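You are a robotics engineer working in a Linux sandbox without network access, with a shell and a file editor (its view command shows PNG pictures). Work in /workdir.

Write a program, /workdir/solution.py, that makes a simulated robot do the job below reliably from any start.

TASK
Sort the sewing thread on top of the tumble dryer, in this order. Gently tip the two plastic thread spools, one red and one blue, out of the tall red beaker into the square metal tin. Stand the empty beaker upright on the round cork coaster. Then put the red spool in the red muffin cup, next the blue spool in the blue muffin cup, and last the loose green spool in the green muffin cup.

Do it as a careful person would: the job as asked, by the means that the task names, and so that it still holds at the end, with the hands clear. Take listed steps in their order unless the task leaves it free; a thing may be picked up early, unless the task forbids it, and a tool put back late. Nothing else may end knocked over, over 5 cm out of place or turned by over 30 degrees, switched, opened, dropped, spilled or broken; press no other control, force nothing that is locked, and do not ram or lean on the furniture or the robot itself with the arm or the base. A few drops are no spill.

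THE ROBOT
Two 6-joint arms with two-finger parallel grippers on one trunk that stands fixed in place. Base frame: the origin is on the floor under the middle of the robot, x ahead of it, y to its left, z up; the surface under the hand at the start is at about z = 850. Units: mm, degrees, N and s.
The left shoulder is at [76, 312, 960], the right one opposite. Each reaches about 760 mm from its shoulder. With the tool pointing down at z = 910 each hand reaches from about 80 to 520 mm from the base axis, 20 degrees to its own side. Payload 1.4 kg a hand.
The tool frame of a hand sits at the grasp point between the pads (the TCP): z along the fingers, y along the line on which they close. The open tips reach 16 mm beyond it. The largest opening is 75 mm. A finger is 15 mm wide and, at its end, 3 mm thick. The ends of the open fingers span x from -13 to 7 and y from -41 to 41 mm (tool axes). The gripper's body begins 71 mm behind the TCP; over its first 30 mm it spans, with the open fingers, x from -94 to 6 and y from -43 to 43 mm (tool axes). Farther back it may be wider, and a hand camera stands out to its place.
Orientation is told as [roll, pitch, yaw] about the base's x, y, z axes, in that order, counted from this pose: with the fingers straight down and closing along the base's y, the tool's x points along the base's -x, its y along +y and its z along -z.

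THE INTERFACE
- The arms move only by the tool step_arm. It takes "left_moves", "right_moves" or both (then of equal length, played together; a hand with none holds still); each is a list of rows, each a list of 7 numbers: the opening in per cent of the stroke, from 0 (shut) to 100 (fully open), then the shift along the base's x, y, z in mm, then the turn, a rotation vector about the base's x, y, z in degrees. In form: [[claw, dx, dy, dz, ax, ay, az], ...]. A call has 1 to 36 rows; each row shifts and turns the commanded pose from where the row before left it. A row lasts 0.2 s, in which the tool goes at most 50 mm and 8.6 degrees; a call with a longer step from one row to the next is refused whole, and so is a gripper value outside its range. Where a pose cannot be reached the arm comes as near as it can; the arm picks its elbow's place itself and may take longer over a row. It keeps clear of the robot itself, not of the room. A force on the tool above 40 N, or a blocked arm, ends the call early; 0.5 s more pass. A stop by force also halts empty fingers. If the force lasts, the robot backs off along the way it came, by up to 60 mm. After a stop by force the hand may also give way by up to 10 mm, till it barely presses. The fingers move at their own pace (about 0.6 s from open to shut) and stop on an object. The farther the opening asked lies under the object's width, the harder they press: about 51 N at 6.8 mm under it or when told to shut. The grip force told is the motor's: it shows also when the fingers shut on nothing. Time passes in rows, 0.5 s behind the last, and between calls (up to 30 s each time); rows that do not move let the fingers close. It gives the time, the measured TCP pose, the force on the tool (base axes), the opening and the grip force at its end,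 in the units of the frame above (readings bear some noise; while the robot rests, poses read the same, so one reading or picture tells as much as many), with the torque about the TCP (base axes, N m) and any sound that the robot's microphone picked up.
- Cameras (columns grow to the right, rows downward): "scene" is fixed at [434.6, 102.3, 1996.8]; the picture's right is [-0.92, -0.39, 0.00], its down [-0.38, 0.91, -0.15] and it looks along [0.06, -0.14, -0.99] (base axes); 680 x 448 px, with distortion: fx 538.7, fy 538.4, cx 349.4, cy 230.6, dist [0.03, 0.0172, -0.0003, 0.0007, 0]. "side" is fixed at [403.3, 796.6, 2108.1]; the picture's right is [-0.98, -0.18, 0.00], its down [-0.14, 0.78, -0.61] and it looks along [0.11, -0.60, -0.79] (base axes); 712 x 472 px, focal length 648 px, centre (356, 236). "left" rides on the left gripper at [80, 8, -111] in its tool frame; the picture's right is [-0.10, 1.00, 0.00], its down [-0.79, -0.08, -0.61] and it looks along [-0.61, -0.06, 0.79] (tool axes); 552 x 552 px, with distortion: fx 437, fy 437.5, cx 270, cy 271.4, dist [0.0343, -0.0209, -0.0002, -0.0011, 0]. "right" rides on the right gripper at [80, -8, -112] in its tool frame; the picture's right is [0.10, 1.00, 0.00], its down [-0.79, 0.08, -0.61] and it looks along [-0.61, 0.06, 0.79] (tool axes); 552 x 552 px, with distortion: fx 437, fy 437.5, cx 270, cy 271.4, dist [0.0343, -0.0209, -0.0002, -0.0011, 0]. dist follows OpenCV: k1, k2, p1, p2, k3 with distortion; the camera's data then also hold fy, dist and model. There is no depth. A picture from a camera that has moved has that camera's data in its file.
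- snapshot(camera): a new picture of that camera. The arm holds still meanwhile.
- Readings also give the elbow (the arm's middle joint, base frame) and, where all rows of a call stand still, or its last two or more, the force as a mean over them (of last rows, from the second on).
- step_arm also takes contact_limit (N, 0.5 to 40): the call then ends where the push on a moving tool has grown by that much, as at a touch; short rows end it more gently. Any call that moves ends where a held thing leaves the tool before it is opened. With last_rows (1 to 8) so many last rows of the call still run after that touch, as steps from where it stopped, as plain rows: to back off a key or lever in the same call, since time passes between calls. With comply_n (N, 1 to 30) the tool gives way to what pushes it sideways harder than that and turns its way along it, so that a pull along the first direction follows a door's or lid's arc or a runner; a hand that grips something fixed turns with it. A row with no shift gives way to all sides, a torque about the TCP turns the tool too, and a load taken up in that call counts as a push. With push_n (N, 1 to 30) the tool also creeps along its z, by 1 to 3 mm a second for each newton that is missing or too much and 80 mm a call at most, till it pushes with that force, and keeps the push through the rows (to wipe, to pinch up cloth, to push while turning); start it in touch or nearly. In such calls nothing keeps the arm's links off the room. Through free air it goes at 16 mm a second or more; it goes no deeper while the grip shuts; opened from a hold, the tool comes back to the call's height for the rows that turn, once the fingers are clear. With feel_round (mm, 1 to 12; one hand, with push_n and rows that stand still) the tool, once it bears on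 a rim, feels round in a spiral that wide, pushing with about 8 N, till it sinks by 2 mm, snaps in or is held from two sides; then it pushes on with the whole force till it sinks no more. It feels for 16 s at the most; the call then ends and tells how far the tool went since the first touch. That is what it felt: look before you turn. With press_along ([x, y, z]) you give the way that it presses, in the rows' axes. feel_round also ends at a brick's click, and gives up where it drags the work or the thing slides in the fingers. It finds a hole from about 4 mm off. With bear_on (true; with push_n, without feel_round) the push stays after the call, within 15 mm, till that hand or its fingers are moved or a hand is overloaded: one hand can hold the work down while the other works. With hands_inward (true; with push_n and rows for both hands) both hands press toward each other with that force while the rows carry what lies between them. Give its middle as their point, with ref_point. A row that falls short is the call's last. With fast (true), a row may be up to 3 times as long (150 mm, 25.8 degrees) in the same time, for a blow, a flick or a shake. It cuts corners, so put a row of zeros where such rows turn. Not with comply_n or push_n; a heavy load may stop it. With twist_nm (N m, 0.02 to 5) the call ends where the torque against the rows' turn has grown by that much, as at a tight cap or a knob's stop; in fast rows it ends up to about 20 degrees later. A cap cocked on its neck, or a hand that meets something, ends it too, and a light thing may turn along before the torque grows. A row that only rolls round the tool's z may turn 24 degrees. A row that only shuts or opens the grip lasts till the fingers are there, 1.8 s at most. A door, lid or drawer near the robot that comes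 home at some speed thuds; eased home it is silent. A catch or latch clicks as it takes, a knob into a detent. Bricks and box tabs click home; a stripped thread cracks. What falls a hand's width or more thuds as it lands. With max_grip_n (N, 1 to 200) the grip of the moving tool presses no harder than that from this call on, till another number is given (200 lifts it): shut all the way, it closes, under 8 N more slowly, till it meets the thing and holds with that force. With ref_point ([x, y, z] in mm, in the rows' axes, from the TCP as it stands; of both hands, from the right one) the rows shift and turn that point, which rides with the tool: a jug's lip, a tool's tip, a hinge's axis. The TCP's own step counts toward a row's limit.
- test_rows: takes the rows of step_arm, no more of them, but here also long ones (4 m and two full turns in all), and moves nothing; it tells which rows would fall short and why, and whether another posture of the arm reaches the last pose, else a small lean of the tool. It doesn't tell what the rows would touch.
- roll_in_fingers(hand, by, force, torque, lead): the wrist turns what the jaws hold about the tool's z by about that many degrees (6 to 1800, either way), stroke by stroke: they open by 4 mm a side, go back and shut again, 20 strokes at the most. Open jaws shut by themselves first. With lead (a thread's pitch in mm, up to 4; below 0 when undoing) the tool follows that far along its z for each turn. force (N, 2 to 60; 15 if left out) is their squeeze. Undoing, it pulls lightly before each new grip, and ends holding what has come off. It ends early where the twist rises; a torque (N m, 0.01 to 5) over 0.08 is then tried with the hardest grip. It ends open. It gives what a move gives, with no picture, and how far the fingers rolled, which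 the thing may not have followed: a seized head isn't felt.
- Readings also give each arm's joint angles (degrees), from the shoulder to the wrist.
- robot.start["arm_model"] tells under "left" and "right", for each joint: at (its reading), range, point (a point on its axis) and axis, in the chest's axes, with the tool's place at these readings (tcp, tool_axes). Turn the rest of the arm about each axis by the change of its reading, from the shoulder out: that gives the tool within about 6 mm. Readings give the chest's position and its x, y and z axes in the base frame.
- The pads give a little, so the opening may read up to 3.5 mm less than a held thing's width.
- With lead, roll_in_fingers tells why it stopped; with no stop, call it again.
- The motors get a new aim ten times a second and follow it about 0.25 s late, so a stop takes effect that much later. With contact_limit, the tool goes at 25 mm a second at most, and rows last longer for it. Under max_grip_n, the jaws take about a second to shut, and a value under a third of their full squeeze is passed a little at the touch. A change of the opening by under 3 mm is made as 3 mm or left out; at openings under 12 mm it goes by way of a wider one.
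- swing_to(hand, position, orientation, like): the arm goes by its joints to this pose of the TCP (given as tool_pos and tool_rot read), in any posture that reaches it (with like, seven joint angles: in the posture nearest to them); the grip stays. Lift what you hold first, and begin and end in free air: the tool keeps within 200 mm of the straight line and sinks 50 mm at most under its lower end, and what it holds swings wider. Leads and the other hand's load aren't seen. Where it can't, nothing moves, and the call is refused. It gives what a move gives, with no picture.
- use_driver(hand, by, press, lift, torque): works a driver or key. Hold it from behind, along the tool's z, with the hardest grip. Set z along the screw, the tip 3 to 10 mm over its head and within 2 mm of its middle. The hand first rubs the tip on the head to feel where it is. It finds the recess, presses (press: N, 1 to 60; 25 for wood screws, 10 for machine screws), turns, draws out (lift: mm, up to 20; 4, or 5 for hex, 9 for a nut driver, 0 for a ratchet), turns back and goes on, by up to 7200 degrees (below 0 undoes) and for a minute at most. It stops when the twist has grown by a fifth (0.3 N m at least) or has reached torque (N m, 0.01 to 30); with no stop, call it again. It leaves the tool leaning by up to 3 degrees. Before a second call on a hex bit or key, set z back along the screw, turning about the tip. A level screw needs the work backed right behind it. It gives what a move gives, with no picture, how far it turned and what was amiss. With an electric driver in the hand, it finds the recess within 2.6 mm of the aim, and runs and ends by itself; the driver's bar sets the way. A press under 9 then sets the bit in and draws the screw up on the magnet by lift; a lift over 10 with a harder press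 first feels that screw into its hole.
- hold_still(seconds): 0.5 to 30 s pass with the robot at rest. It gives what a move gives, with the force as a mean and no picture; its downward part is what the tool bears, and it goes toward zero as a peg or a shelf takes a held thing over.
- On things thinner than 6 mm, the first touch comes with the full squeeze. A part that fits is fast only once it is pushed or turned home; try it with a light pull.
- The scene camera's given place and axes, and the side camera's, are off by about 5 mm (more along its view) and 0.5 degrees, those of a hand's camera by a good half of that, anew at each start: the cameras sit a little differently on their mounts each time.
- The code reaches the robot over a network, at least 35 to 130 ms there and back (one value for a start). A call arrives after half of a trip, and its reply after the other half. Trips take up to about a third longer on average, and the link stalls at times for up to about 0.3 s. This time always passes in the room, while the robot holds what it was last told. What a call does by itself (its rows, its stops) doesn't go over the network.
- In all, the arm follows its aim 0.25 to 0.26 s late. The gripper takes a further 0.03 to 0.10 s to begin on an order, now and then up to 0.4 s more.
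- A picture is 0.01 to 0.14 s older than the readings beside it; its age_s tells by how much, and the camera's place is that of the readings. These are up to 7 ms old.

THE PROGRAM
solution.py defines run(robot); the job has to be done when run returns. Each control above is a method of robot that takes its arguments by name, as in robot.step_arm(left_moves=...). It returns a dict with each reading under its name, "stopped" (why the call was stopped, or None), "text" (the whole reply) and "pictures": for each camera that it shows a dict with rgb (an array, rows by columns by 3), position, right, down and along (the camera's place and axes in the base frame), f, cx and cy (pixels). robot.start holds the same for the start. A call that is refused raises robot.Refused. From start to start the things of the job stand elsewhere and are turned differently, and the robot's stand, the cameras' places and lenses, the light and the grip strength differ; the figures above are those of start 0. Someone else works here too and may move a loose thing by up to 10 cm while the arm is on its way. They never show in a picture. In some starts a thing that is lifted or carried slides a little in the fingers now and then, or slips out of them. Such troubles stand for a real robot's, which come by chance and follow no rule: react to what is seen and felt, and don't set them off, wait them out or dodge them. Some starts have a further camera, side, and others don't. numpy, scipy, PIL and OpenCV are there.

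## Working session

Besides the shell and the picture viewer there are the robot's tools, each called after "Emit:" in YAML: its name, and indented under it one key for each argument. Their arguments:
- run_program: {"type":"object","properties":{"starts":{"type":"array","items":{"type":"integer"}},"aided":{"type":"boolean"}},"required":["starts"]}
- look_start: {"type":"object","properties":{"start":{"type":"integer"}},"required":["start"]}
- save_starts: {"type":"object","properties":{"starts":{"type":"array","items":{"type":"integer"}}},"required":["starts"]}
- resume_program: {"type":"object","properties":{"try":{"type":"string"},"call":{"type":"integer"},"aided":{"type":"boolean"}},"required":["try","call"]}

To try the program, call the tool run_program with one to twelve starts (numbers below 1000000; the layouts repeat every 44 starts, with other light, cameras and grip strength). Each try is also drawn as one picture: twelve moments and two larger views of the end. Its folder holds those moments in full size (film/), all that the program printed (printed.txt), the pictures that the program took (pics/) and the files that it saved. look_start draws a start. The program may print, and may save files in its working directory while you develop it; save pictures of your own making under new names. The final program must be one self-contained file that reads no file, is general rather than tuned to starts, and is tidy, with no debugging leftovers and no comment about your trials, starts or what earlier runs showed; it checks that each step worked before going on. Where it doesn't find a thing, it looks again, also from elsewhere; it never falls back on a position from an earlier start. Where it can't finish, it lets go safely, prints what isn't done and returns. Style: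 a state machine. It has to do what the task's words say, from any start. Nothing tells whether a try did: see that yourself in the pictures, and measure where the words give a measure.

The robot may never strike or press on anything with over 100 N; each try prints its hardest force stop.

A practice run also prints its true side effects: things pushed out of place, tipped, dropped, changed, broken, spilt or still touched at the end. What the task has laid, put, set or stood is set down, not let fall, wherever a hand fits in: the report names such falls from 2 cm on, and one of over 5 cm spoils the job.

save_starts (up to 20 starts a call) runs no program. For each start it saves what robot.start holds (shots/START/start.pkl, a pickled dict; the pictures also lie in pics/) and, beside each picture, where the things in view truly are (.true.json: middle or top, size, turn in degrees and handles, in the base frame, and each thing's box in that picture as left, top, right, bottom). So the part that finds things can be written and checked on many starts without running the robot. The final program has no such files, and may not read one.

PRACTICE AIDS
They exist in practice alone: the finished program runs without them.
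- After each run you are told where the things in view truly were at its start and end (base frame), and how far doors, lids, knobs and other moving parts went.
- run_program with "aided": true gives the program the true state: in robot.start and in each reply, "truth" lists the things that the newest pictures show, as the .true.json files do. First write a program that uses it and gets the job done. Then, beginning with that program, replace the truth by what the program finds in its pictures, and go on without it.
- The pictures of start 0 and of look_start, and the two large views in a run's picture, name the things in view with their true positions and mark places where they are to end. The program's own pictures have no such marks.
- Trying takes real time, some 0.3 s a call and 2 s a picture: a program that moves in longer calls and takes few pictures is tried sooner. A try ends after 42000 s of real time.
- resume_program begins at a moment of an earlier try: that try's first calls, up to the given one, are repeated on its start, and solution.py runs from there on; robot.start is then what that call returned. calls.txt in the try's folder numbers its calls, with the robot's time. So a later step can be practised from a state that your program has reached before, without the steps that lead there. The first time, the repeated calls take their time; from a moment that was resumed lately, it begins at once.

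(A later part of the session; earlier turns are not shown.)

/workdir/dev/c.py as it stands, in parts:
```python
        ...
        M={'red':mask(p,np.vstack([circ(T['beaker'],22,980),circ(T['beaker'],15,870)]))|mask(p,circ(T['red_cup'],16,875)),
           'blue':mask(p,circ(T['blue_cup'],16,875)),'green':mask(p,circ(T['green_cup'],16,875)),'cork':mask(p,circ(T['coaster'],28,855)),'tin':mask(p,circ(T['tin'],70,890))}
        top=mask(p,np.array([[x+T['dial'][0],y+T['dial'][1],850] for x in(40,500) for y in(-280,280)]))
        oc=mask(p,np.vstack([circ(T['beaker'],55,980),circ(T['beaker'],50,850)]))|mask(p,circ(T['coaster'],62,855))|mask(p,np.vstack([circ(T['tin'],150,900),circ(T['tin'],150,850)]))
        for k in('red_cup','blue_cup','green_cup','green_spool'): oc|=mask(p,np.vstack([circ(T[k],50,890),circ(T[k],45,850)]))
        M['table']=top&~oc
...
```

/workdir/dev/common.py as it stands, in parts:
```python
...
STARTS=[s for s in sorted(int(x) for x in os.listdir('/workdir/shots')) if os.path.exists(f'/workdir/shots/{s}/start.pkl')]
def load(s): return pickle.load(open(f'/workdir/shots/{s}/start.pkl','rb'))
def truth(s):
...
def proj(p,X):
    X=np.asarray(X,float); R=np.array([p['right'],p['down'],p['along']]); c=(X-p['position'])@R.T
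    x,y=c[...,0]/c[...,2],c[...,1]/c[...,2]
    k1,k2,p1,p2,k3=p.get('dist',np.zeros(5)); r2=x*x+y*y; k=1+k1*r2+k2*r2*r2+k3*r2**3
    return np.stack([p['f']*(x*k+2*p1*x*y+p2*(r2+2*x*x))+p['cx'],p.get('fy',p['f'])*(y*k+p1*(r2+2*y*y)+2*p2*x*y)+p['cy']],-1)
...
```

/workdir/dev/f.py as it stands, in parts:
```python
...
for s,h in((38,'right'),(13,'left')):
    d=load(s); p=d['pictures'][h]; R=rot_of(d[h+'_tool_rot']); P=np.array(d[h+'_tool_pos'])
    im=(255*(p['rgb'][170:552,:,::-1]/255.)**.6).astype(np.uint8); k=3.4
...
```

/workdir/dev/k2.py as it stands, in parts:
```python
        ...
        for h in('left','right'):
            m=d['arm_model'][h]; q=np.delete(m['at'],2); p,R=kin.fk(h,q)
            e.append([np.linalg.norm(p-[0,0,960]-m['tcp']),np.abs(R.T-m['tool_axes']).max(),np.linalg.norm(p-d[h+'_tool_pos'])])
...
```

View /workdir/dev/z.png

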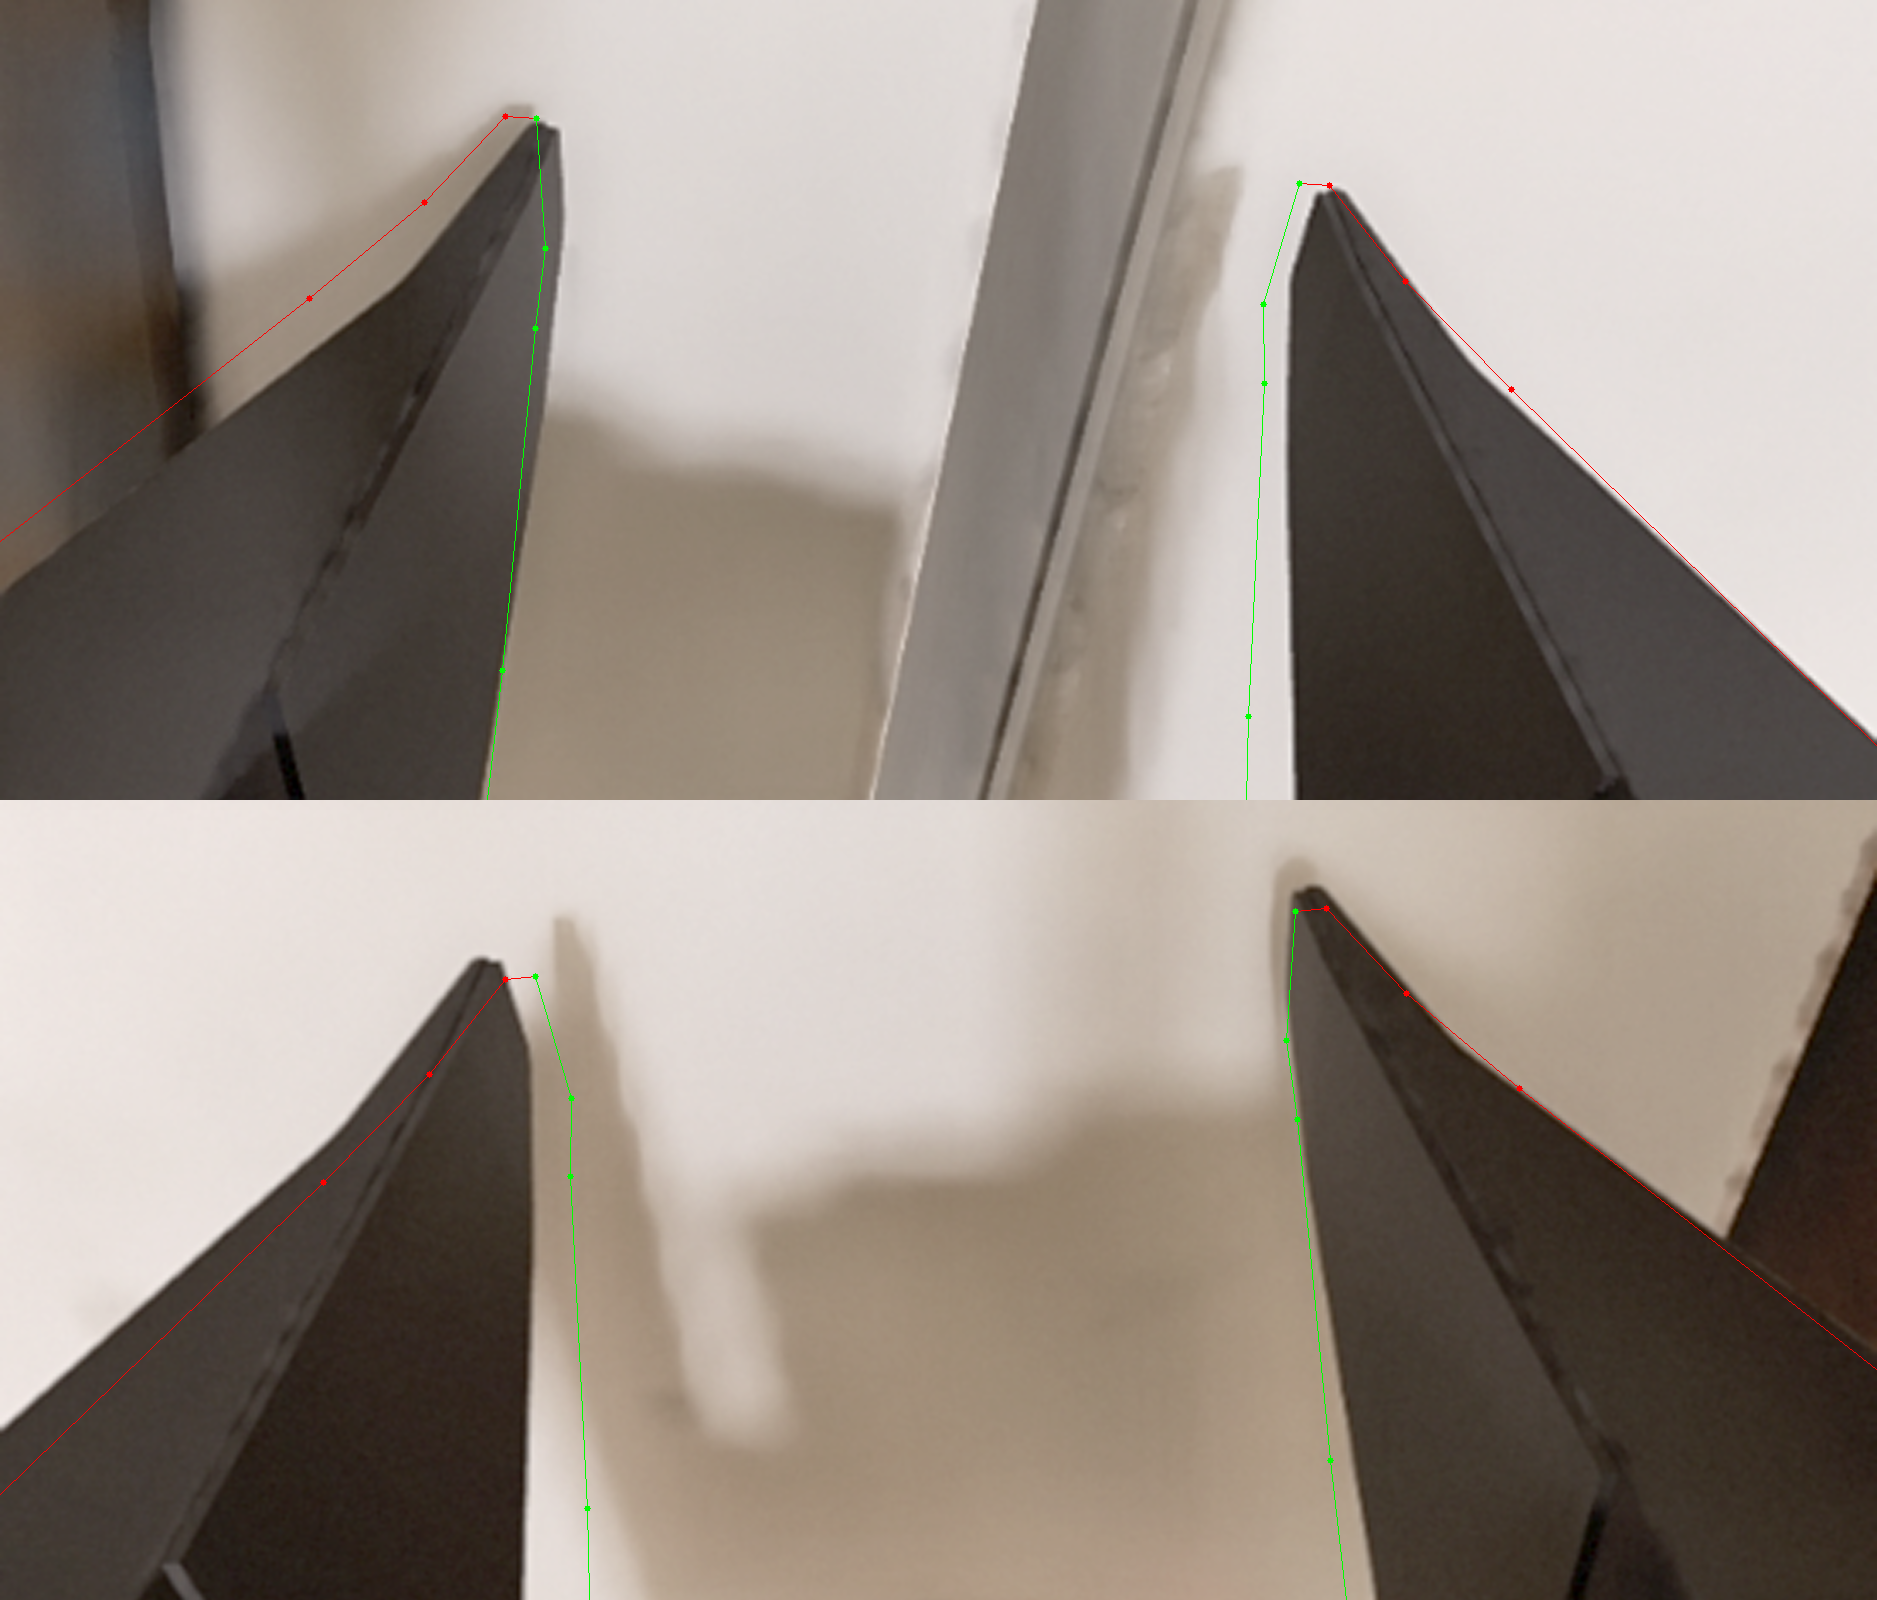

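```bash
mkdir -p /workdir/src; cd /workdir/src; cat > p1_geometry.py <<'E'
import cv2
import numpy as np
from scipy.spatial.transform import Rotation

# ----------------------------------------------------------------------------------------------
# Geometry. Units are mm and degrees; a pose is a 4 x 4 matrix, and poses may come in stacks.
# ----------------------------------------------------------------------------------------------

UP = np.array([0.0, 0.0, 1.0])


def turn(axis, degrees):
    """Pose that turns about the x, y or z axis (0, 1 or 2)."""
    angle = np.radians(np.asarray(degrees, float))
    i, j = (axis + 1) % 3, (axis + 2) % 3
    pose = np.tile(np.eye(4), angle.shape + (1, 1))
    pose[..., i, i] = pose[..., j, j] = np.cos(angle)
    pose[..., j, i] = np.sin(angle)
    pose[..., i, j] = -np.sin(angle)
    return pose


def shift(*offset):
    """Pose that shifts by x, y, z or by a vector."""
    offset = np.stack(np.broadcast_arrays(*offset), -1) if len(offset) == 3 else np.asarray(offset[0])
    pose = np.tile(np.eye(4), offset.shape[:-1] + (1, 1))
    pose[..., :3, 3] = offset
    return pose


def nudge(twist):
    """Pose from a shift and a rotation vector."""
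    pose = shift(twist[:3])
    pose[:3, :3] = Rotation.from_rotvec(twist[3:], degrees=True).as_matrix()
    return pose


def inverse(pose):
    return np.linalg.inv(pose)


def origin(pose):
    return pose[..., :3, 3]


def moved(pose, points):
    """Points (n x 3) carried by a pose or by each of a stack of poses."""
    return points @ np.swapaxes(pose[..., :3, :3], -1, -2) + pose[..., None, :3, 3]


def step_between(start, end):
    """Shift and rotation vector, in base axes, that lead from one pose to another."""
    rotation = Rotation.from_matrix(end[:3, :3] @ start[:3, :3].T)
    return np.r_[origin(end) - origin(start), rotation.as_rotvec(degrees=True)]


def norm(vectors):
    return np.linalg.norm(vectors, axis=-1)


def aim(heading, pitch, roll=0.0):
    """Tool turned to a heading, pitched down from level and rolled; camera beneath at no roll."""
    return turn(2, heading) @ turn(1, 90.0 + np.asarray(pitch)) @ turn(2, roll)


def grid(*axes):
    """All combinations of the values, as one flat array for each axis."""
    return [a.ravel() for a in np.meshgrid(*axes, indexing="ij")]


def ring(radius, height, count=20):
    angle = np.arange(count) * 2 * np.pi / count
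    return np.c_[radius * np.cos(angle), radius * np.sin(angle), np.full(count, float(height))]


def along(corners, spacing):
    """Points along a polyline, at most the spacing apart."""
    corners = np.asarray(corners, float)
    pieces = [np.linspace(a, b, int(norm(b - a) / spacing) + 1, endpoint=False)
              for a, b in zip(corners, corners[1:])]
    return np.vstack(pieces + [corners[-1:]])


# ----------------------------------------------------------------------------------------------
# Arm kinematics
# ----------------------------------------------------------------------------------------------

SIDE = {"left": 1.0, "right": -1.0}
UPPER_ARM, FOREARM, FOREARM_BEND, WRIST_LINK = 264.0, 252.24, 13.76, 74.0
WRIST_TO_TCP = shift(44.0, 0.0, 166.3)
JOINT_LOW = np.array([-140.0, -80.0, 15.0, -86.0, 5.0, -116.5])
JOINT_HIGH = np.array([140.0, 112.0, 170.0, 86.5, 175.0, 116.5])


def arm_foot(hand):
    return np.array([60.0, 300.0 * SIDE[hand], 960.0])


def arm_frames(hand, joints):
    """Poses of the shoulder, elbow, forearm's end, wrist and TCP."""
    side, q = SIDE[hand], np.moveaxis(np.asarray(joints, float), -1, 0)
    shoulder = shift(arm_foot(hand)) @ turn(2, -side * q[0]) @ shift(20.0, 0.0, 0.0) @ turn(1, q[1])
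    elbow = shoulder @ shift(0.0, 0.0, UPPER_ARM) @ turn(1, q[2] - FOREARM_BEND)
    forearm = elbow @ shift(0.0, 0.0, FOREARM) @ turn(1, q[3] + FOREARM_BEND)
    wrist = forearm @ shift(0.0, 0.0, WRIST_LINK) @ turn(0, side * (90.0 - q[4]))
    return shoulder, elbow, forearm, wrist, wrist @ turn(2, -side * q[5]) @ WRIST_TO_TCP


def tool_pose(hand, joints):
    return arm_frames(hand, joints)[-1]


def solve_joints(hand, pose):
    """Joint angles for tool poses, and the reach to spare (negative where out of reach)."""
    side = SIDE[hand]
    wrist = origin(pose @ inverse(WRIST_TO_TCP)) - arm_foot(hand)
    heading = np.degrees(np.arctan2(wrist[..., 1], wrist[..., 0]))
    in_plane = turn(2, -heading) @ pose
    pitch = np.degrees(np.arctan2(in_plane[..., 0, 2], in_plane[..., 2, 2])) % 360
    yaw = -np.degrees(np.arcsin(np.clip(in_plane[..., 1, 2], -1, 1)))
    rolled = turn(0, -yaw) @ turn(1, -pitch) @ in_plane
    roll = np.degrees(np.arctan2(rolled[..., 1, 0], rolled[..., 0, 0]))
    out = norm(wrist[..., :2]) - 20.0 - WRIST_LINK * np.sin(np.radians(pitch))
    up = wrist[..., 2] - WRIST_LINK * np.cos(np.radians(pitch))
    span = np.hypot(out, up)
    bend = np.arccos(np.clip((span**2 - UPPER_ARM**2 - FOREARM**2) / (2 * UPPER_ARM * FOREARM), -1, 1))
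    lean = np.arctan2(out, up) - np.arctan2(FOREARM * np.sin(bend), UPPER_ARM + FOREARM * np.cos(bend))
    second, third = np.degrees(lean), np.degrees(bend) + FOREARM_BEND
    joints = [-side * heading, second, third, pitch - second - third, 90.0 - side * yaw, -side * roll]
    return np.stack(joints, -1), UPPER_ARM + FOREARM - span
E
cd ../dev; cat > cal.py <<'E'
from common import *
exec(open('../src/p1_geometry.py').read())
from scipy.optimize import least_squares
def ramp(v,a,b): return np.clip((v-a)/(b-a),0,1)
def campose(p):
    T=np.eye(4); R=np.array([p['right'],p['down'],p['along']]).T; u,_,vt=np.linalg.svd(R); T[:3,:3]=u@vt; T[:3,3]=p['position']; return T
def pix(p,c):
    x,y=c[...,0]/c[...,2],c[...,1]/c[...,2]
    k1,k2,p1,p2,k3=p.get('dist',np.zeros(5)); r2=np.minimum(x*x+y*y,1.5); k=1+k1*r2+k2*r2*r2+k3*r2**3
    return np.stack([p['f']*(x*k+2*p1*x*y+p2*(r2+2*x*x))+p['cx'],p.get('fy',p['f'])*(y*k+p1*(r2+2*y*y)+2*p2*x*y)+p['cy']],-1)
def samp(im,xy): return cv2.remap(im,xy[...,0].astype(np.float32),xy[...,1].astype(np.float32),cv2.INTER_LINEAR)
def edges(rgb,ev,uv,n,reach,gamma=1.0):
    t=np.arange(-reach-5,reach+5.01,1.0); e=samp(ev,uv[:,None]+n[:,None]*t[None,:,None])
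    ins=(e[:,0:-10]+e[:,1:-9]+e[:,2:-8]+e[:,3:-7])/4; out=-(e[:,7:-3]+e[:,8:-2]+e[:,9:-1]+e[:,10:])/4
    sc=np.minimum(ins,out); tt=t[5:-5]
    k=np.argmax(np.minimum(sc,.6)+.3*(e[:,4:-6]-e[:,6:-4])/2-.15*np.abs(tt)/reach,1); ok=sc[np.arange(len(k)),k]>.3; t0=tt[k]
    for _ in range(2):
        s=np.arange(-3.5,3.51,.5); c=samp(rgb,uv[:,None]+n[:,None]*(t0[:,None]+s)[...,None])**gamma
        ci,co=c[:,:2].mean(1),c[:,-2:].mean(1); d=ci-co; a=np.clip(((c-co[:,None])*d[:,None]).sum(-1)/((d*d).sum(-1)[:,None]+1e-6),0,1)
        t0=t0-3.75+a.sum(1)*.5
    return t0,ok
M=np.array([inverse(tool_pose(h,np.delete(load(s)['arm_model'][h]['at'],2)))@campose(load(s)['pictures'][h]) for h in SIDE for s in STARTS]).reshape(2,-1,4,4)
MOUNT={h:M[i].mean(0) for i,h in enumerate(SIDE)}
def finger_pts(P):
    outer=[(7,P[0],P[1]),(7,P[2],P[3]),(7,P[4],-45)]
    inner=[(7,P[5],P[1]),(P[6],P[5],P[1]),(P[7],P[8],P[1]-P[7]*0+(P[7]-P[6])*.9)]
    segs=[(outer[2],outer[1],8),(outer[1],outer[0],6),(outer[0],inner[0],1),(inner[0],inner[1],4),(inner[1],inner[2],8)]
    A=[];B=[]
    for sg in(1,-1):
        for a,b,n in segs:
            a=np.array(a,float)*[1,sg,1];b=np.array(b,float)*[1,sg,1]
            for f in (np.arange(n)+1)/(n+1): A.append(a+(b-a)*f);B.append((b-a)*sg)
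    return np.array(A),np.array(B)
def fit_mount(p,h,P,dm=None):
    rgb=p['rgb'].astype(np.float32); g=cv2.GaussianBlur(rgb.mean(2),(0,0),.7)
    ev=(1-2*ramp(g,60,100)).astype(np.float32)
    X,D=finger_pts(P); x=np.zeros(6) if dm is None else dm
    pr=lambda x,X:pix(p,moved(inverse(MOUNT[h]@nudge(x)),X))
    for reach in(22,12,6,3,3):
        uv=pr(x,X); t=pr(x,X+.01*D)-uv; t/=norm(t)[:,None]; n=np.c_[-t[:,1],t[:,0]]
        t0,ok=edges(rgb,ev,uv,n,reach); tg=uv+n*t0[:,None]
        f=lambda x:np.r_[((pr(x,X)-tg)*n).sum(1)[ok]/1.0,x[:3]/3*.3,x[3:]/.3*.3]
        x=least_squares(f,x,loss='soft_l1',f_scale=max(.5,reach/6)).x
    return x,tg,n,ok,f(x)[:-6]
if __name__=='__main__':
    np.set_printoptions(suppress=True,precision=2,linewidth=200)
    for h in SIDE: print(h,MOUNT[h][:3].round(4).tolist(),M[0][:,:3,3].std(0))
    P=np.array([40.,16,46,-10,60,37.5,-5,-45,37.5])
    pics=[(load(s)['pictures'][h],h) for s in STARTS for h in SIDE]
    for it in range(4):
        F=[(p,h,*fit_mount(p,h,P)) for p,h in pics]
        F=[f for f in F if f[5].sum()>40 and np.median(np.abs(f[6]))<1.5]
        mean=np.mean([f[2] for f in F],0)
        print(len(F),'mean',mean,'std',np.std([f[2] for f in F],0),'res',np.mean([np.median(np.abs(f[6])) for f in F]))
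        def res(P):
            X,_=finger_pts(P)
            return np.concatenate([((pix(p,moved(inverse(MOUNT[h]@nudge(x-mean)),X))-tg)*n).sum(1)[ok] for p,h,x,tg,n,ok,_ in F])
        P=least_squares(res,P,loss='soft_l1',f_scale=.5).x; print(P)
E
python3 cal.py
```

```text
left [[-0.0976, -0.7869, -0.6092, 80.1007], [0.9952, -0.0772, -0.0598, 7.8569], [0.0, -0.6122, 0.7907, -111.9394]] [0.35 0.4  0.13]
right [[0.0973, -0.787, -0.6093, 80.0133], [0.9953, 0.0769, 0.0595, -7.7966], [0.0, -0.6122, 0.7907, -110.9453]] [0.35 0.4  0.13]
35 mean [-1.55 -2.02  0.9  -0.21  0.59 -0.13] std [5.26 1.53 3.1  0.5  1.83 0.73] res 0.6679413811702407
[ 40.05  14.2   44.62 -11.18  58.67  37.17  -3.38  35.51  38.73]
0 mean nan std nan res nan
numpy/_core/fromnumeric.py:3860: RuntimeWarning: Mean of empty slice.
  return _methods._mean(a, axis=axis, dtype=dtype,
numpy/_core/_methods.py:144: RuntimeWarning: invalid value encountered in scalar divide
  ret = ret.dtype.type(ret / rcount)
numpy/_core/_methods.py:222: RuntimeWarning: Degrees of freedom <= 0 for slice
  ret = _var(a, axis=axis, dtype=dtype, out=out, ddof=ddof,
numpy/_core/_methods.py:180: RuntimeWarning: invalid value encountered in divide
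  arrmean = um.true_divide(arrmean, div, out=arrmean,
numpy/_core/_methods.py:214: RuntimeWarning: invalid value encountered in scalar divide
  ret = ret.dtype.type(ret / rcount)
Traceback (most recent call last):
  File "/workdir/dev/cal.py", line 58, in <module>
    P=least_squares(res,P,loss='soft_l1',f_scale=.5).x; print(P)
      ~~~~~~~~~~~~~^^^^^^^^^^^^^^^^^^^^^^^^^^^^^^^^^
  File "/workdir/dev/cal.py", line 57, in res
    return np.concatenate([((pix(p,moved(inverse(MOUNT[h]@nudge(x-mean)),X))-tg)*n).sum(1)[ok] for p,h,x,tg,n,ok,_ in F])
           ~~~~~~~~~~~~~~^^^^^^^^^^^^^^^^^^^^^^^^^^^^^^^^^^^^^^^^^^^^^^^^^^^^^^^^^^^^^^^^^^^^^^^^^^^^^^^^^^^^^^^^^^^^^^^^
ValueError: need at least one array to concatenate
```

```bash
cd /workdir/dev; sed -i 's/inner=\[(7,P\[5\],P\[1\]),(P\[6\],P\[5\],P\[1\]),(P\[7\],P\[8\],P\[1\]-P\[7\]\*0+(P\[7\]-P\[6\])\*.9)\]/inner=[(7,P[5],P[1]),(P[6],P[5],P[1]),(-45,P[7],-20)]/; s/x\[:3\]\/3\*.3,x\[3:\]\/.3\*.3/x[:3]\/3*.3,x[3:]*RW/; s/P=np.array(\[40.,16,46,-10,60,37.5,-5,-45,37.5\])/P=np.array([40.,15,45,-11,58.5,37.5,-4,38.5])/; s/for it in range(4):/for it,RW in enumerate((30,30,30,30,4)):/' cal.py; sed -i 's/^def finger_pts/RW=4\ndef finger_pts/' cal.py; python3 cal.py
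```

```text
left [[-0.0976, -0.7869, -0.6092, 80.1007], [0.9952, -0.0772, -0.0598, 7.8569], [0.0, -0.6122, 0.7907, -111.9394]] [0.35 0.4  0.13]
right [[0.0973, -0.787, -0.6093, 80.0133], [0.9953, 0.0769, 0.0595, -7.7966], [0.0, -0.6122, 0.7907, -110.9453]] [0.35 0.4  0.13]
39 mean [-0.01 -0.1  -0.09  0.    0.   -0.  ] std [1.86 1.49 2.95 0.   0.   0.02] res 0.4810338289773786
[ 40.04  14.98  44.74 -11.66  58.69  37.27  -5.26  40.2 ]
40 mean [-0.09  0.01  0.17  0.    0.    0.01] std [1.9  1.5  2.97 0.   0.   0.04] res 0.24680861393763562
[ 40.09  15.08  44.76 -11.5   58.77  37.29  -5.14  40.34]
40 mean [-0.09 -0.01  0.01  0.   -0.    0.01] std [1.91 1.51 2.97 0.   0.   0.04] res 0.2456955730145805
[ 40.09  15.08  44.76 -11.51  58.77  37.29  -5.11  40.35]
40 mean [-0.09 -0.01  0.01  0.   -0.    0.01] std [1.91 1.51 2.97 0.   0.   0.04] res 0.24335179818794322
[ 40.09  15.08  44.76 -11.51  58.77  37.29  -5.1   40.35]
40 mean [ 0.05  0.01  0.01  0.01 -0.05  0.05] std [1.76 1.47 2.96 0.09 0.21 0.16] res 0.144231128589144
[ 40.08  15.08  44.75 -11.52  58.77  37.29  -5.19  40.37]
```

```bash
cd /workdir/dev; cat > cal2.py <<'E'
from cal import *
import sys
np.set_printoptions(suppress=True,precision=2,linewidth=200)
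FP=np.array([40.08,15.08,44.75,-11.52,58.77,37.29,-5.19,40.37])
def evidence(rgb):
    im=cv2.GaussianBlur(rgb,(0,0),.8); r,g,b=im[...,0],im[...,1],im[...,2]; S=r+g+b; u=(r-g)/(S+15); v=(g-b)/(S+15)
    lit=ramp(S,20,60)
    col={'red':ramp(u-2*np.maximum(v,0),.08,.24),'blue':ramp(-v-np.maximum(u,0),.06,.18),'green':ramp(np.minimum(-u,v),.04,.14),'cork':ramp(np.minimum(u,v),.1,.135)*ramp(S,80,140)}
    ev={k:(c-(1-c)*lit).astype(np.float32) for k,c in col.items()}
    w=np.percentile(S,85); any_=np.maximum.reduce([col[k] for k in col])
    ev['tin']=((1-2*ramp(S/w,.3,.45))*(1-any_)).astype(np.float32)
    return ev
def sq(half,rad,z):
    a=np.radians(np.arange(0,91,22.5)); c=np.c_[half-rad+rad*np.cos(a),half-rad+rad*np.sin(a),np.full(len(a),z)]
    P=np.vstack([moved(turn(2,k*90),c) for k in range(4)]); return along(np.vstack([P,P[:1]]),20)[:-1]
def shapes(D):
    return {'beaker':[np.vstack([ring(D[0],0,48),ring(D[1],130,48)])],'cup':[np.vstack([ring(D[2],0,48),ring(D[3],D[8],48)])],
     'spool':[np.vstack([ring(D[4],a,32),ring(D[4],b,32)]) for a,b in((0,D[9]),(40-D[9],40))]+[np.vstack([ring(D[5],2,32),ring(D[5],38,32)])],
     'coaster':[np.vstack([ring(D[6],0,48),ring(D[6],5,48)])],'tin':[np.vstack([sq(D[10],12,0),sq(D[7],12,50)])]}
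def outline(p,C,parts,spacing=7):
    hulls=[];out=[]
    for pi,X in enumerate(parts):
        c=moved(C,X); good=np.flatnonzero((c[:,2]>15)&(norm(c[:,:2])<c[:,2]*1.5))
        if len(good)<4: return None
        uv=pix(p,c[good]); h=cv2.convexHull(uv.astype(np.float32),returnPoints=False)[:,0]; hulls.append((good[h],uv[h]))
    for pi,(idx,uv) in enumerate(hulls):
        d=np.roll(uv,-1,0)-uv; L=norm(d); s=np.r_[0,np.cumsum(L)]; t=np.arange(0,s[-1],max(spacing,s[-1]/120)); k=np.searchsorted(s,t,'right')-1; f=(t-s[k])/L[k]
        n=np.c_[d[k,1],-d[k,0]]/L[k,None]; pt=uv[k]+d[k]*f[:,None]
        keep=np.ones(len(t),bool)
        for pj,(_,u2) in enumerate(hulls):
            if pj!=pi: keep&=np.array([cv2.pointPolygonTest(u2.astype(np.float32),tuple(map(float,q)),True)<-1 for q in pt])
        out+=[(pi,idx[k[i]],idx[(k[i]+1)%len(idx)],f[i],n[i]) for i in np.flatnonzero(keep)]
    return out
def pts(parts,ol): return np.array([parts[a][i]*(1-f)+parts[a][j]*f for a,i,j,f,n in ol])
FING=[np.array([(7,41,16),(-8,41,16),(7,37,16),(-8,37,16),(7,45,-11),(-36,39,-11),(7,70,-70),(-50,70,-70),(-105,40,-60),(-105,55,-70),(7,38,-70)])*[1,s,1] for s in(1,-1)]+[np.array([(x,y,z) for x in(8,-100) for y in(-70,70) for z in(-66,-75)],float)]
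def selfmask(p,h,dm):
    m=np.zeros(p['rgb'].shape[:2],np.uint8)
    for X in FING: cv2.fillConvexPoly(m,cv2.convexHull(pix(p,moved(inverse(MOUNT[h]@nudge(dm)),X.astype(float))).round().astype(np.int32)),1)
    m[470:]=1
    return cv2.dilate(m,np.ones((9,9),np.uint8))>0
def things(T):
    o={k:('cup',k[:-4],shift(T[k][0],T[k][1],850)) for k in('red_cup','blue_cup','green_cup')}
    o['gs']=('spool','green',shift(*T['green_spool'][:2],850)); o['beaker']=('beaker','red',shift(*T['beaker'][:2],850)); o['coaster']=('coaster','cork',shift(*T['coaster'][:2],850))
    o['tin']=('tin','tin',shift(*T['tin'][:2],850)@turn(2,T['tin_yaw'])); return o
def fitview(p,h,dm,TH,D,x0=None,gamma=1.0):
    rgb=p['rgb'].astype(np.float32); ev=evidence(rgb); m=selfmask(p,h,dm)
    for e in ev.values(): e[m]=0
    SH=shapes(D); C0=campose(p)@nudge(dm); x=np.zeros(6) if x0 is None else x0
    for reach in ((45,30,20,12,8,5,3,3) if x0 is None else (4,3)):
        C=inverse(C0@nudge(x)); meas=[]
        for k,(sh,col,P) in TH.items():
            if k=='tin' and reach>12: continue
            ol=outline(p,C@P,SH[sh])
            if not ol: continue
            uv=pix(p,moved(C@P,pts(SH[sh],ol))); n=np.array([o[4] for o in ol]); t0,ok=edges(rgb,ev[col],uv,n,reach,gamma)
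            if ok.sum()>4: meas.append((k,[o for o,g in zip(ol,ok) if g],(uv+n*t0[:,None])[ok],n[ok]))
        if not meas: return None
        X=np.vstack([moved(TH[k][2],pts(SH[TH[k][0]],ol)) for k,ol,_,_ in meas]); tg=np.vstack([m[2] for m in meas]); n=np.vstack([m[3] for m in meas])
        f=lambda x:np.r_[((pix(p,moved(inverse(C0@nudge(x)),X))-tg)*n).sum(1),x[:3]/10*max(1,reach/2),x[3:]/4*max(1,reach/2)]
        r=least_squares(f,x,loss='cauchy',f_scale=max(.7,reach/4)); x=r.x
    cov=np.linalg.inv(r.jac.T@r.jac)
    return x,meas,np.median(np.abs(r.fun[:-6])),cov,C0
if __name__=='__main__':
    D=np.array([31,38,23,32,14,11.5,45,100,31,3,99.])
    data=[]
    for s in(1,20,6):
        L=pickle.load(open(f'../runs/005_start{s}/log.pkl','rb')); TH=things(truth(s)); V=[]
        for e in L:
            if e[0]=='move': prev=locals().get('last'); last=e
            elif e[1] in SIDE: V.append((e[1],e[3],last,prev))
        DM={}
        for h in SIDE:
            F=[fit_mount(p,h,FP) for hh,p,_,_ in V if hh==h]; F=[f[0] for f in F if f[3].sum()>45 and np.median(np.abs(f[4]))<.4]; DM[h]=np.median(F,0); print(s,h,len(F),DM[h],np.std(F,0))
        for h,p,last,prev in V:
            r=fitview(p,h,DM[h],TH,D)
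            if r: data.append(dict(s=s,h=h,p=p,last=last,prev=prev,dm=DM[h],TH=TH,r=r))
    for gamma in(1.0,1.0,2.2,1.0):
        good=[d for d in data if d['r'][2]<1.0]
        def res(D):
            SH=shapes(D)
            return np.concatenate([((pix(d['p'],moved(inverse(d['r'][4]@nudge(d['r'][0]))@d['TH'][k][2],pts(SH[d['TH'][k][0]],ol)))-tg)*n).sum(1) for d in good for k,ol,tg,n in d['r'][1]])
        D=least_squares(res,D,loss='cauchy',f_scale=.7,max_nfev=6).x; print(len(good),len(data),D,np.mean([d['r'][2] for d in good]))
        for d in data: d['r']=fitview(d['p'],d['h'],d['dm'],d['TH'],D,d['r'][0] if d['r'][2]<1 else None,gamma) or d['r']
    pickle.dump((D,data),open('cal2.pkl','wb'))
E
time python3 cal2.py
```

```text
1 left 8 [-0.8  -1.59  1.61  0.04  0.24  0.08] [0.12 0.03 0.02 0.02 0.05 0.02]
1 right 17 [-0.96 -0.11 -0.12  0.08 -0.1  -0.01] [0.03 0.04 0.03 0.02 0.01 0.01]Traceback (most recent call last):
  File "/workdir/dev/cal2.py", line 75, in <module>
    r=fitview(p,h,DM[h],TH,D)
  File "/workdir/dev/cal2.py", line 53, in fitview
    ol=outline(p,C@P,SH[sh])
  File "/workdir/dev/cal2.py", line 27, in outline
    d=np.roll(uv,-1,0)-uv; L=norm(d); s=np.r_[0,np.cumsum(L)]; t=np.arange(0,s[-1],max(spacing,s[-1]/120)); k=np.searchsorted(s,t,'right')-1; f=(t-s[k])/L[k]
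                                                                                                                                                         ~^^^
IndexError: index 45 is out of bounds for axis 0 with size 45

real	0m1.831s
user	0m1.667s
sys	0m0.341s
```

```bash
cd /workdir/dev; sed -i 's/t=np.arange(0,s\[-1\],max/t=np.arange(0,s[-1]-1e-3,max/' cal2.py; time python3 cal2.py
```

```text
1 left 8 [-0.8  -1.59  1.61  0.04  0.24  0.08] [0.12 0.03 0.02 0.02 0.05 0.02]
1 right 17 [-0.96 -0.11 -0.12  0.08 -0.1  -0.01] [0.03 0.04 0.03 0.02 0.01 0.01]
20 left 1 [-2.04 -0.52  0.3  -0.26  0.08 -0.08] [0. 0. 0. 0. 0. 0.]
20 right 2 [-0.59 -3.62 -5.15 -0.03 -0.13  0.12] [0.15 0.01 0.02 0.01 0.05 0.03]
6 left 8 [0.47 0.33 2.79 0.01 0.28 0.05] [0.11 0.04 0.05 0.02 0.04 0.01]
6 right 16 [ 4.83 -0.82 -4.9  -0.06 -0.02  0.05] [0.03 0.03 0.06 0.01 0.01 0.02]
140 141 [30.39 38.52 22.24 32.53 13.81 11.66 44.86 99.9  30.45  2.97 99.13] 0.4834214512528657
141 141 [30.02 38.85 22.   32.7  13.73 11.72 44.75 99.81 30.28  2.88 99.29] 0.3240676912032338
141 141 [29.83 39.05 21.93 32.75 13.7  11.73 44.66 99.75 30.26  2.85 99.47] 0.2738007460451331
140 141 [29.92 39.25 22.23 32.83 13.83 11.91 44.68 99.83 30.32  2.86 99.77] 0.33635275057637565
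real	0m57.641s
user	0m56.055s
sys	0m3.769s
```

```bash
cd /workdir/dev; cat > cal3.py <<'E'
from cal2 import *
D,data=pickle.load(open('cal2.pkl','rb'))
D=np.array([30,39.8,22.1,32.9,13.8,11.8,44.7,99.9,30.4,2.9,99.7])
for d in data: d['r']=fitview(d['p'],d['h'],d['dm'],d['TH'],D,d['r'][0],2.2) or d['r']
print(np.mean([d['r'][2] for d in data]))
for it in range(3):
    def res(D):
        SH=shapes(D); out=[]
        for d in data:
            x=d['r'][0]; X=np.vstack([moved(d['TH'][k][2],pts(SH[d['TH'][k][0]],ol)) for k,ol,tg,n in d['r'][1]]); tg=np.vstack([m[2] for m in d['r'][1]]); n=np.vstack([m[3] for m in d['r'][1]])
            f=lambda x:((pix(d['p'],moved(inverse(d['r'][4]@nudge(x)),X))-tg)*n).sum(1)
            r=f(x)
            if 'Q' not in d:
                J=np.array([(f(x+np.eye(6)[i]*.01)-r)/.01 for i in range(6)]).T; d['w']=1/np.sqrt(1+(r/.7)**2); d['Q']=np.linalg.qr(J*d['w'][:,None])[0]
            r=r*d['w']; out.append(r-d['Q']@(d['Q'].T@r))
        return np.concatenate(out)
    D=least_squares(res,D,max_nfev=3).x; print(D)
    for d in data: d['r']=fitview(d['p'],d['h'],d['dm'],d['TH'],D,d['r'][0],2.2) or d['r']; d.pop('Q')
pickle.dump((D,data),open('cal3.pkl','wb'))
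for d in data:
    if d['s']==1:
        x,meas,med,cov,C0=d['r']; h=d['h']; Tt=C0@nudge(x)@inverse(MOUNT[h]@nudge(d['dm'])); Tr=campose(d['p'])@inverse(MOUNT[h]); q=solve_joints(h,Tr)[0]
        if len(meas)>2: print(h[0],q.round(0),step_between(Tr,Tt).round(1),'dq',(solve_joints(h,Tt)[0]-q).round(1),len(meas))
E
time python3 cal3.py
```

```text
0.27904380135989015
[30.02 39.68 22.2  32.96 13.86 11.89 44.67 99.91 30.45  2.72 99.87]
[ 30.01  39.63  22.24  32.98  13.88  11.92  44.64  99.89  30.47   2.65 100.04]
[ 30.    39.61  22.25  32.99  13.89  11.92  44.61  99.87  30.47   2.62 100.2 ]
r [ 20.   0. 104.  45.  81. -49.] [-2.  -2.4 -2.6 -0.3  2.2  0.7] dq [-0.7  1.3 -1.6  2.6 -1.1 -0.9] 4
r [ 28.  16.  94.  45. 102.  11.] [-1.1 -4.8 -2.2 -0.   2.4  0.9] dq [-1.1  1.1 -1.5  2.2 -1.8 -1.5] 3
r [ 19. -20. 134.  24.  85.  35.] [-2.  -0.6 -4.  -0.8  1.8  1.4] dq [-0.3  1.4 -1.1  1.8 -1.  -1.4] 5
r [  7.  10. 100.  33.  83.  -4.] [-1.2 -0.6 -2.1  0.7  2.1  1.4] dq [-0.7  1.5 -2.1  2.7 -2.  -1.2] 5
r [  4.   0. 104.  45.  71.  14.] [-1.2 -0.1 -0.7  0.8  1.6  1. ] dq [-0.6  1.4 -1.5  2.  -1.5 -1. ] 5
r [  5.  -2. 104.  44.  74.  18.] [-1.8 -2.1 -2.4  0.7  1.8  1.1] dq [-1.   1.3 -1.2  2.  -1.8 -1.3] 5
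r [14. 55. 29. 83. 86.  1.] [-0.9 -4.8 -2.   1.9  2.   0.6] dq [-1.3  3.7 -6.6  4.5 -2.6 -1.4] 4
r [18. 24. 76. 67. 86. -7.] [-0.3 -3.4 -0.5  0.8  2.2  0.5] dq [-1.   1.7 -2.3  2.6 -1.7 -1.2] 4
r [  1.   2. 120.  13.  73.   0.] [-0.7 -0.5 -2.6  0.6  1.9  1.6] dq [-0.7  1.5 -2.   2.7 -2.  -1.3] 5
r [  5.  -0. 112.  32.  66. -49.] [-0.4 -0.8 -2.   0.5  1.9  0.6] dq [-0.6  1.5 -1.9  2.5 -1.2 -0.7] 6
r [ 26.  40.  48.  72. 111.  29.] [-0.9 -3.8 -2.4  0.   2.3  0.8] dq [-0.8  2.  -3.3  3.  -1.5 -1.2] 3
r [ 24.  39.  49.  70. 108.  26.] [-1.7 -1.4 -2.7  0.1  2.5  1. ] dq [-0.5  2.2 -3.7  3.3 -1.6 -1.1] 3
r [ 35. -22. 127.  34. 109.  50.] [-0.9 -4.  -5.2 -1.   1.8  1.2] dq [-1.3  0.8 -0.3  1.  -1.8 -1.8] 5
r [21. 38. 54. 79. 89. -2.] [-0.7 -2.   0.5  0.7  2.3  0.9] dq [-0.7  2.4 -4.1  3.6 -1.7 -1.4] 4
r [ 24.   8. 105.  33. 104.  54.] [-0.7 -3.7 -4.2 -0.2  2.1  1. ] dq [-1.   1.1 -1.2  1.8 -1.6 -1.4] 5
r [ 17.  -1. 114.  28.  91.   9.] [-1.3 -1.1 -3.4  0.1  2.   1.2] dq [-0.7  1.2 -1.2  1.8 -1.7 -1.2] 5
r [ 14.  -6. 112.  47.  80. -39.] [-1.6 -0.1 -1.6  0.4  2.   1. ] dq [-0.6  1.3 -1.4  2.1 -1.5 -1.1] 6
r [ 15.  -8. 110.  46.  83. -36.] [-1.3 -1.4 -2.5  0.2  2.1  0.9] dq [-0.8  1.4 -1.4  2.2 -1.5 -1.1] 6
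r [ 11.  27.  80.  42.  91. -66.] [-1.5  1.6 -3.6  0.5  2.3  1. ] dq [-0.2  1.5 -2.4  3.1 -1.3 -0.6] 4
r [ 30.   9.  91.  56.  98. -23.] [-0.5 -2.8 -2.9 -0.4  2.4  0.8] dq [-0.8  1.5 -1.7  2.3 -1.4 -1.1] 5
r [ 31.  21.  83.  53. 110.  30.] [-0.5 -5.1 -3.3 -0.2  2.6  1.2] dq [-1.1  1.2 -1.5  2.1 -1.9 -1.8] 5
r [21. 20. 71. 64. 99. 34.] [-1.8 -1.3 -3.5 -0.1  2.   1. ] dq [-0.4  1.3 -1.5  1.9 -1.2 -1.1] 5
r [ 23. -18. 121.  35.  97.  57.] [-0.8 -3.2 -3.9 -0.4  1.8  1. ] dq [-1.2  1.  -0.8  1.4 -1.6 -1.4] 5
r [ 22. -20. 122.  34.  94.  54.] [-1.6 -1.2 -4.4 -0.4  1.8  1.3] dq [-0.8  1.1 -0.7  1.3 -1.6 -1.3] 5
r [17. 30. 71. 51. 93. -0.] [-1.5 -1.3 -0.8  0.4  2.5  1.3] dq [-0.7  1.9 -3.4  3.6 -1.9 -1.3] 4
r [ 37. -15. 126.  34. 111. -31.] [ 0.6 -3.7 -3.7 -0.7  2.4  0.7] dq [-1.5  1.2 -1.1  1.8 -2.  -1.4] 6
r [ 29.  12. 103.  35. 110.  39.] [-1.7 -2.9 -3.6 -0.3  2.1  1.4] dq [-0.8  0.8 -0.9  1.6 -1.7 -1.6] 5
r [ 17.  38.  59.  57. 102.  15.] [-1.4 -1.4 -2.6  0.5  2.2  1.2] dq [-0.6  1.8 -2.9  2.9 -1.8 -1.1] 3
r [ 37. -43. 142.  36. 109.  99.] [-0.1 -2.9 -6.6 -1.2  1.5  1.2] dq [-2.   0.8  0.1  0.3 -2.2 -2.4] 5
r [ 39. -46. 141.  34. 111. 103.] [-0.2 -2.8 -7.8 -1.3  1.4  1.1] dq [-1.8  0.5  0.4  0.3 -2.2 -2.2] 5
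r [  0.  -0. 111.  28.  67. -64.] [-1.2  1.7 -3.5  0.6  2.   1.1] dq [-0.3  1.4 -1.7  2.6 -1.4 -0.7] 6
l [21.  7. 85. 59. 86. -9.] [-3.4 -0.   3.  -0.4 -0.3  1.8] dq [ 0.3 -1.   0.5 -0.   0.8  1.9] 4
l [11. -2. 92. 65. 92. 46.] [-1.1 -0.9  3.8 -0.1 -0.8  1.5] dq [ 0.5 -0.9  0.2 -0.   0.8  1.7] 3
l [ 31.   8.  83.  60.  99. -10.] [-4.1 -0.9  2.6 -0.5 -0.8  1.8] dq [ 0.7 -1.2  1.  -0.4  1.2  2.3] 5
l [  8.  12.  81.  66.  86. -26.] [-2.  -0.7  2.4 -0.2 -0.4  1.7] dq [ 0.2 -0.7  0.5 -0.3  0.6  1.8] 4
l [  9.  11.  79.  65.  88. -22.] [-1.9  0.3  2.4 -0.3 -0.   1.8] dq [ 0.  -0.3 -0.2  0.4  0.5  1.7] 4
l [ 22.   2.  95.  46.  89. -28.] [-3.4  1.   2.1 -0.8 -0.2  1.7] dq [ 0.1 -1.   0.7 -0.2  0.6  1.8] 5
l [ 27.  14.  72.  60.  97. -17.] [-2.6  0.9  2.4 -0.8 -0.5  1.4] dq [ 0.  -1.1  1.  -0.6  0.4  1.5] 4
l [  6.  25.  67.  61.  62. -35.] [-0.7 -1.9  0.3 -0.   0.5  1. ] dq [ 0.4 -0.1  0.  -0.1  0.6  1.4] 6
l [ 20.  30.  43.  78.  94. -30.] [-2.3  0.4  1.6 -0.7 -0.7  1.6] dq [ 0.1 -1.6  2.4 -1.5  0.5  1.7] 3
l [  0.  15.  78.  63.  77. -87.] [-3.2 -0.2  2.2  0.2  0.3  1.8] dq [ 0.5 -0.5  0.   0.3  1.1  2.1] 7
l [ -1.  13.  80.  61.  74. -90.] [-3.9 -0.   2.3  0.   0.3  1.6] dq [ 0.3 -0.7  0.3  0.2  0.9  1.8] 7
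l [ 8. 15. 77. 77. 89.  6.] [-0.9  1.3  5.7  0.2 -0.2  1.7] dq [-0.1 -0.2 -1.1  1.1  0.5  1.5] 3
l [  1.  17.  69.  82.  83. -58.] [-2.5 -0.6  3.1  0.3 -0.2  1.5] dq [ 0.3 -0.6  0.1  0.1  0.7  1.7] 5
real	0m23.396s
user	0m23.909s
sys	0m0.583s
```

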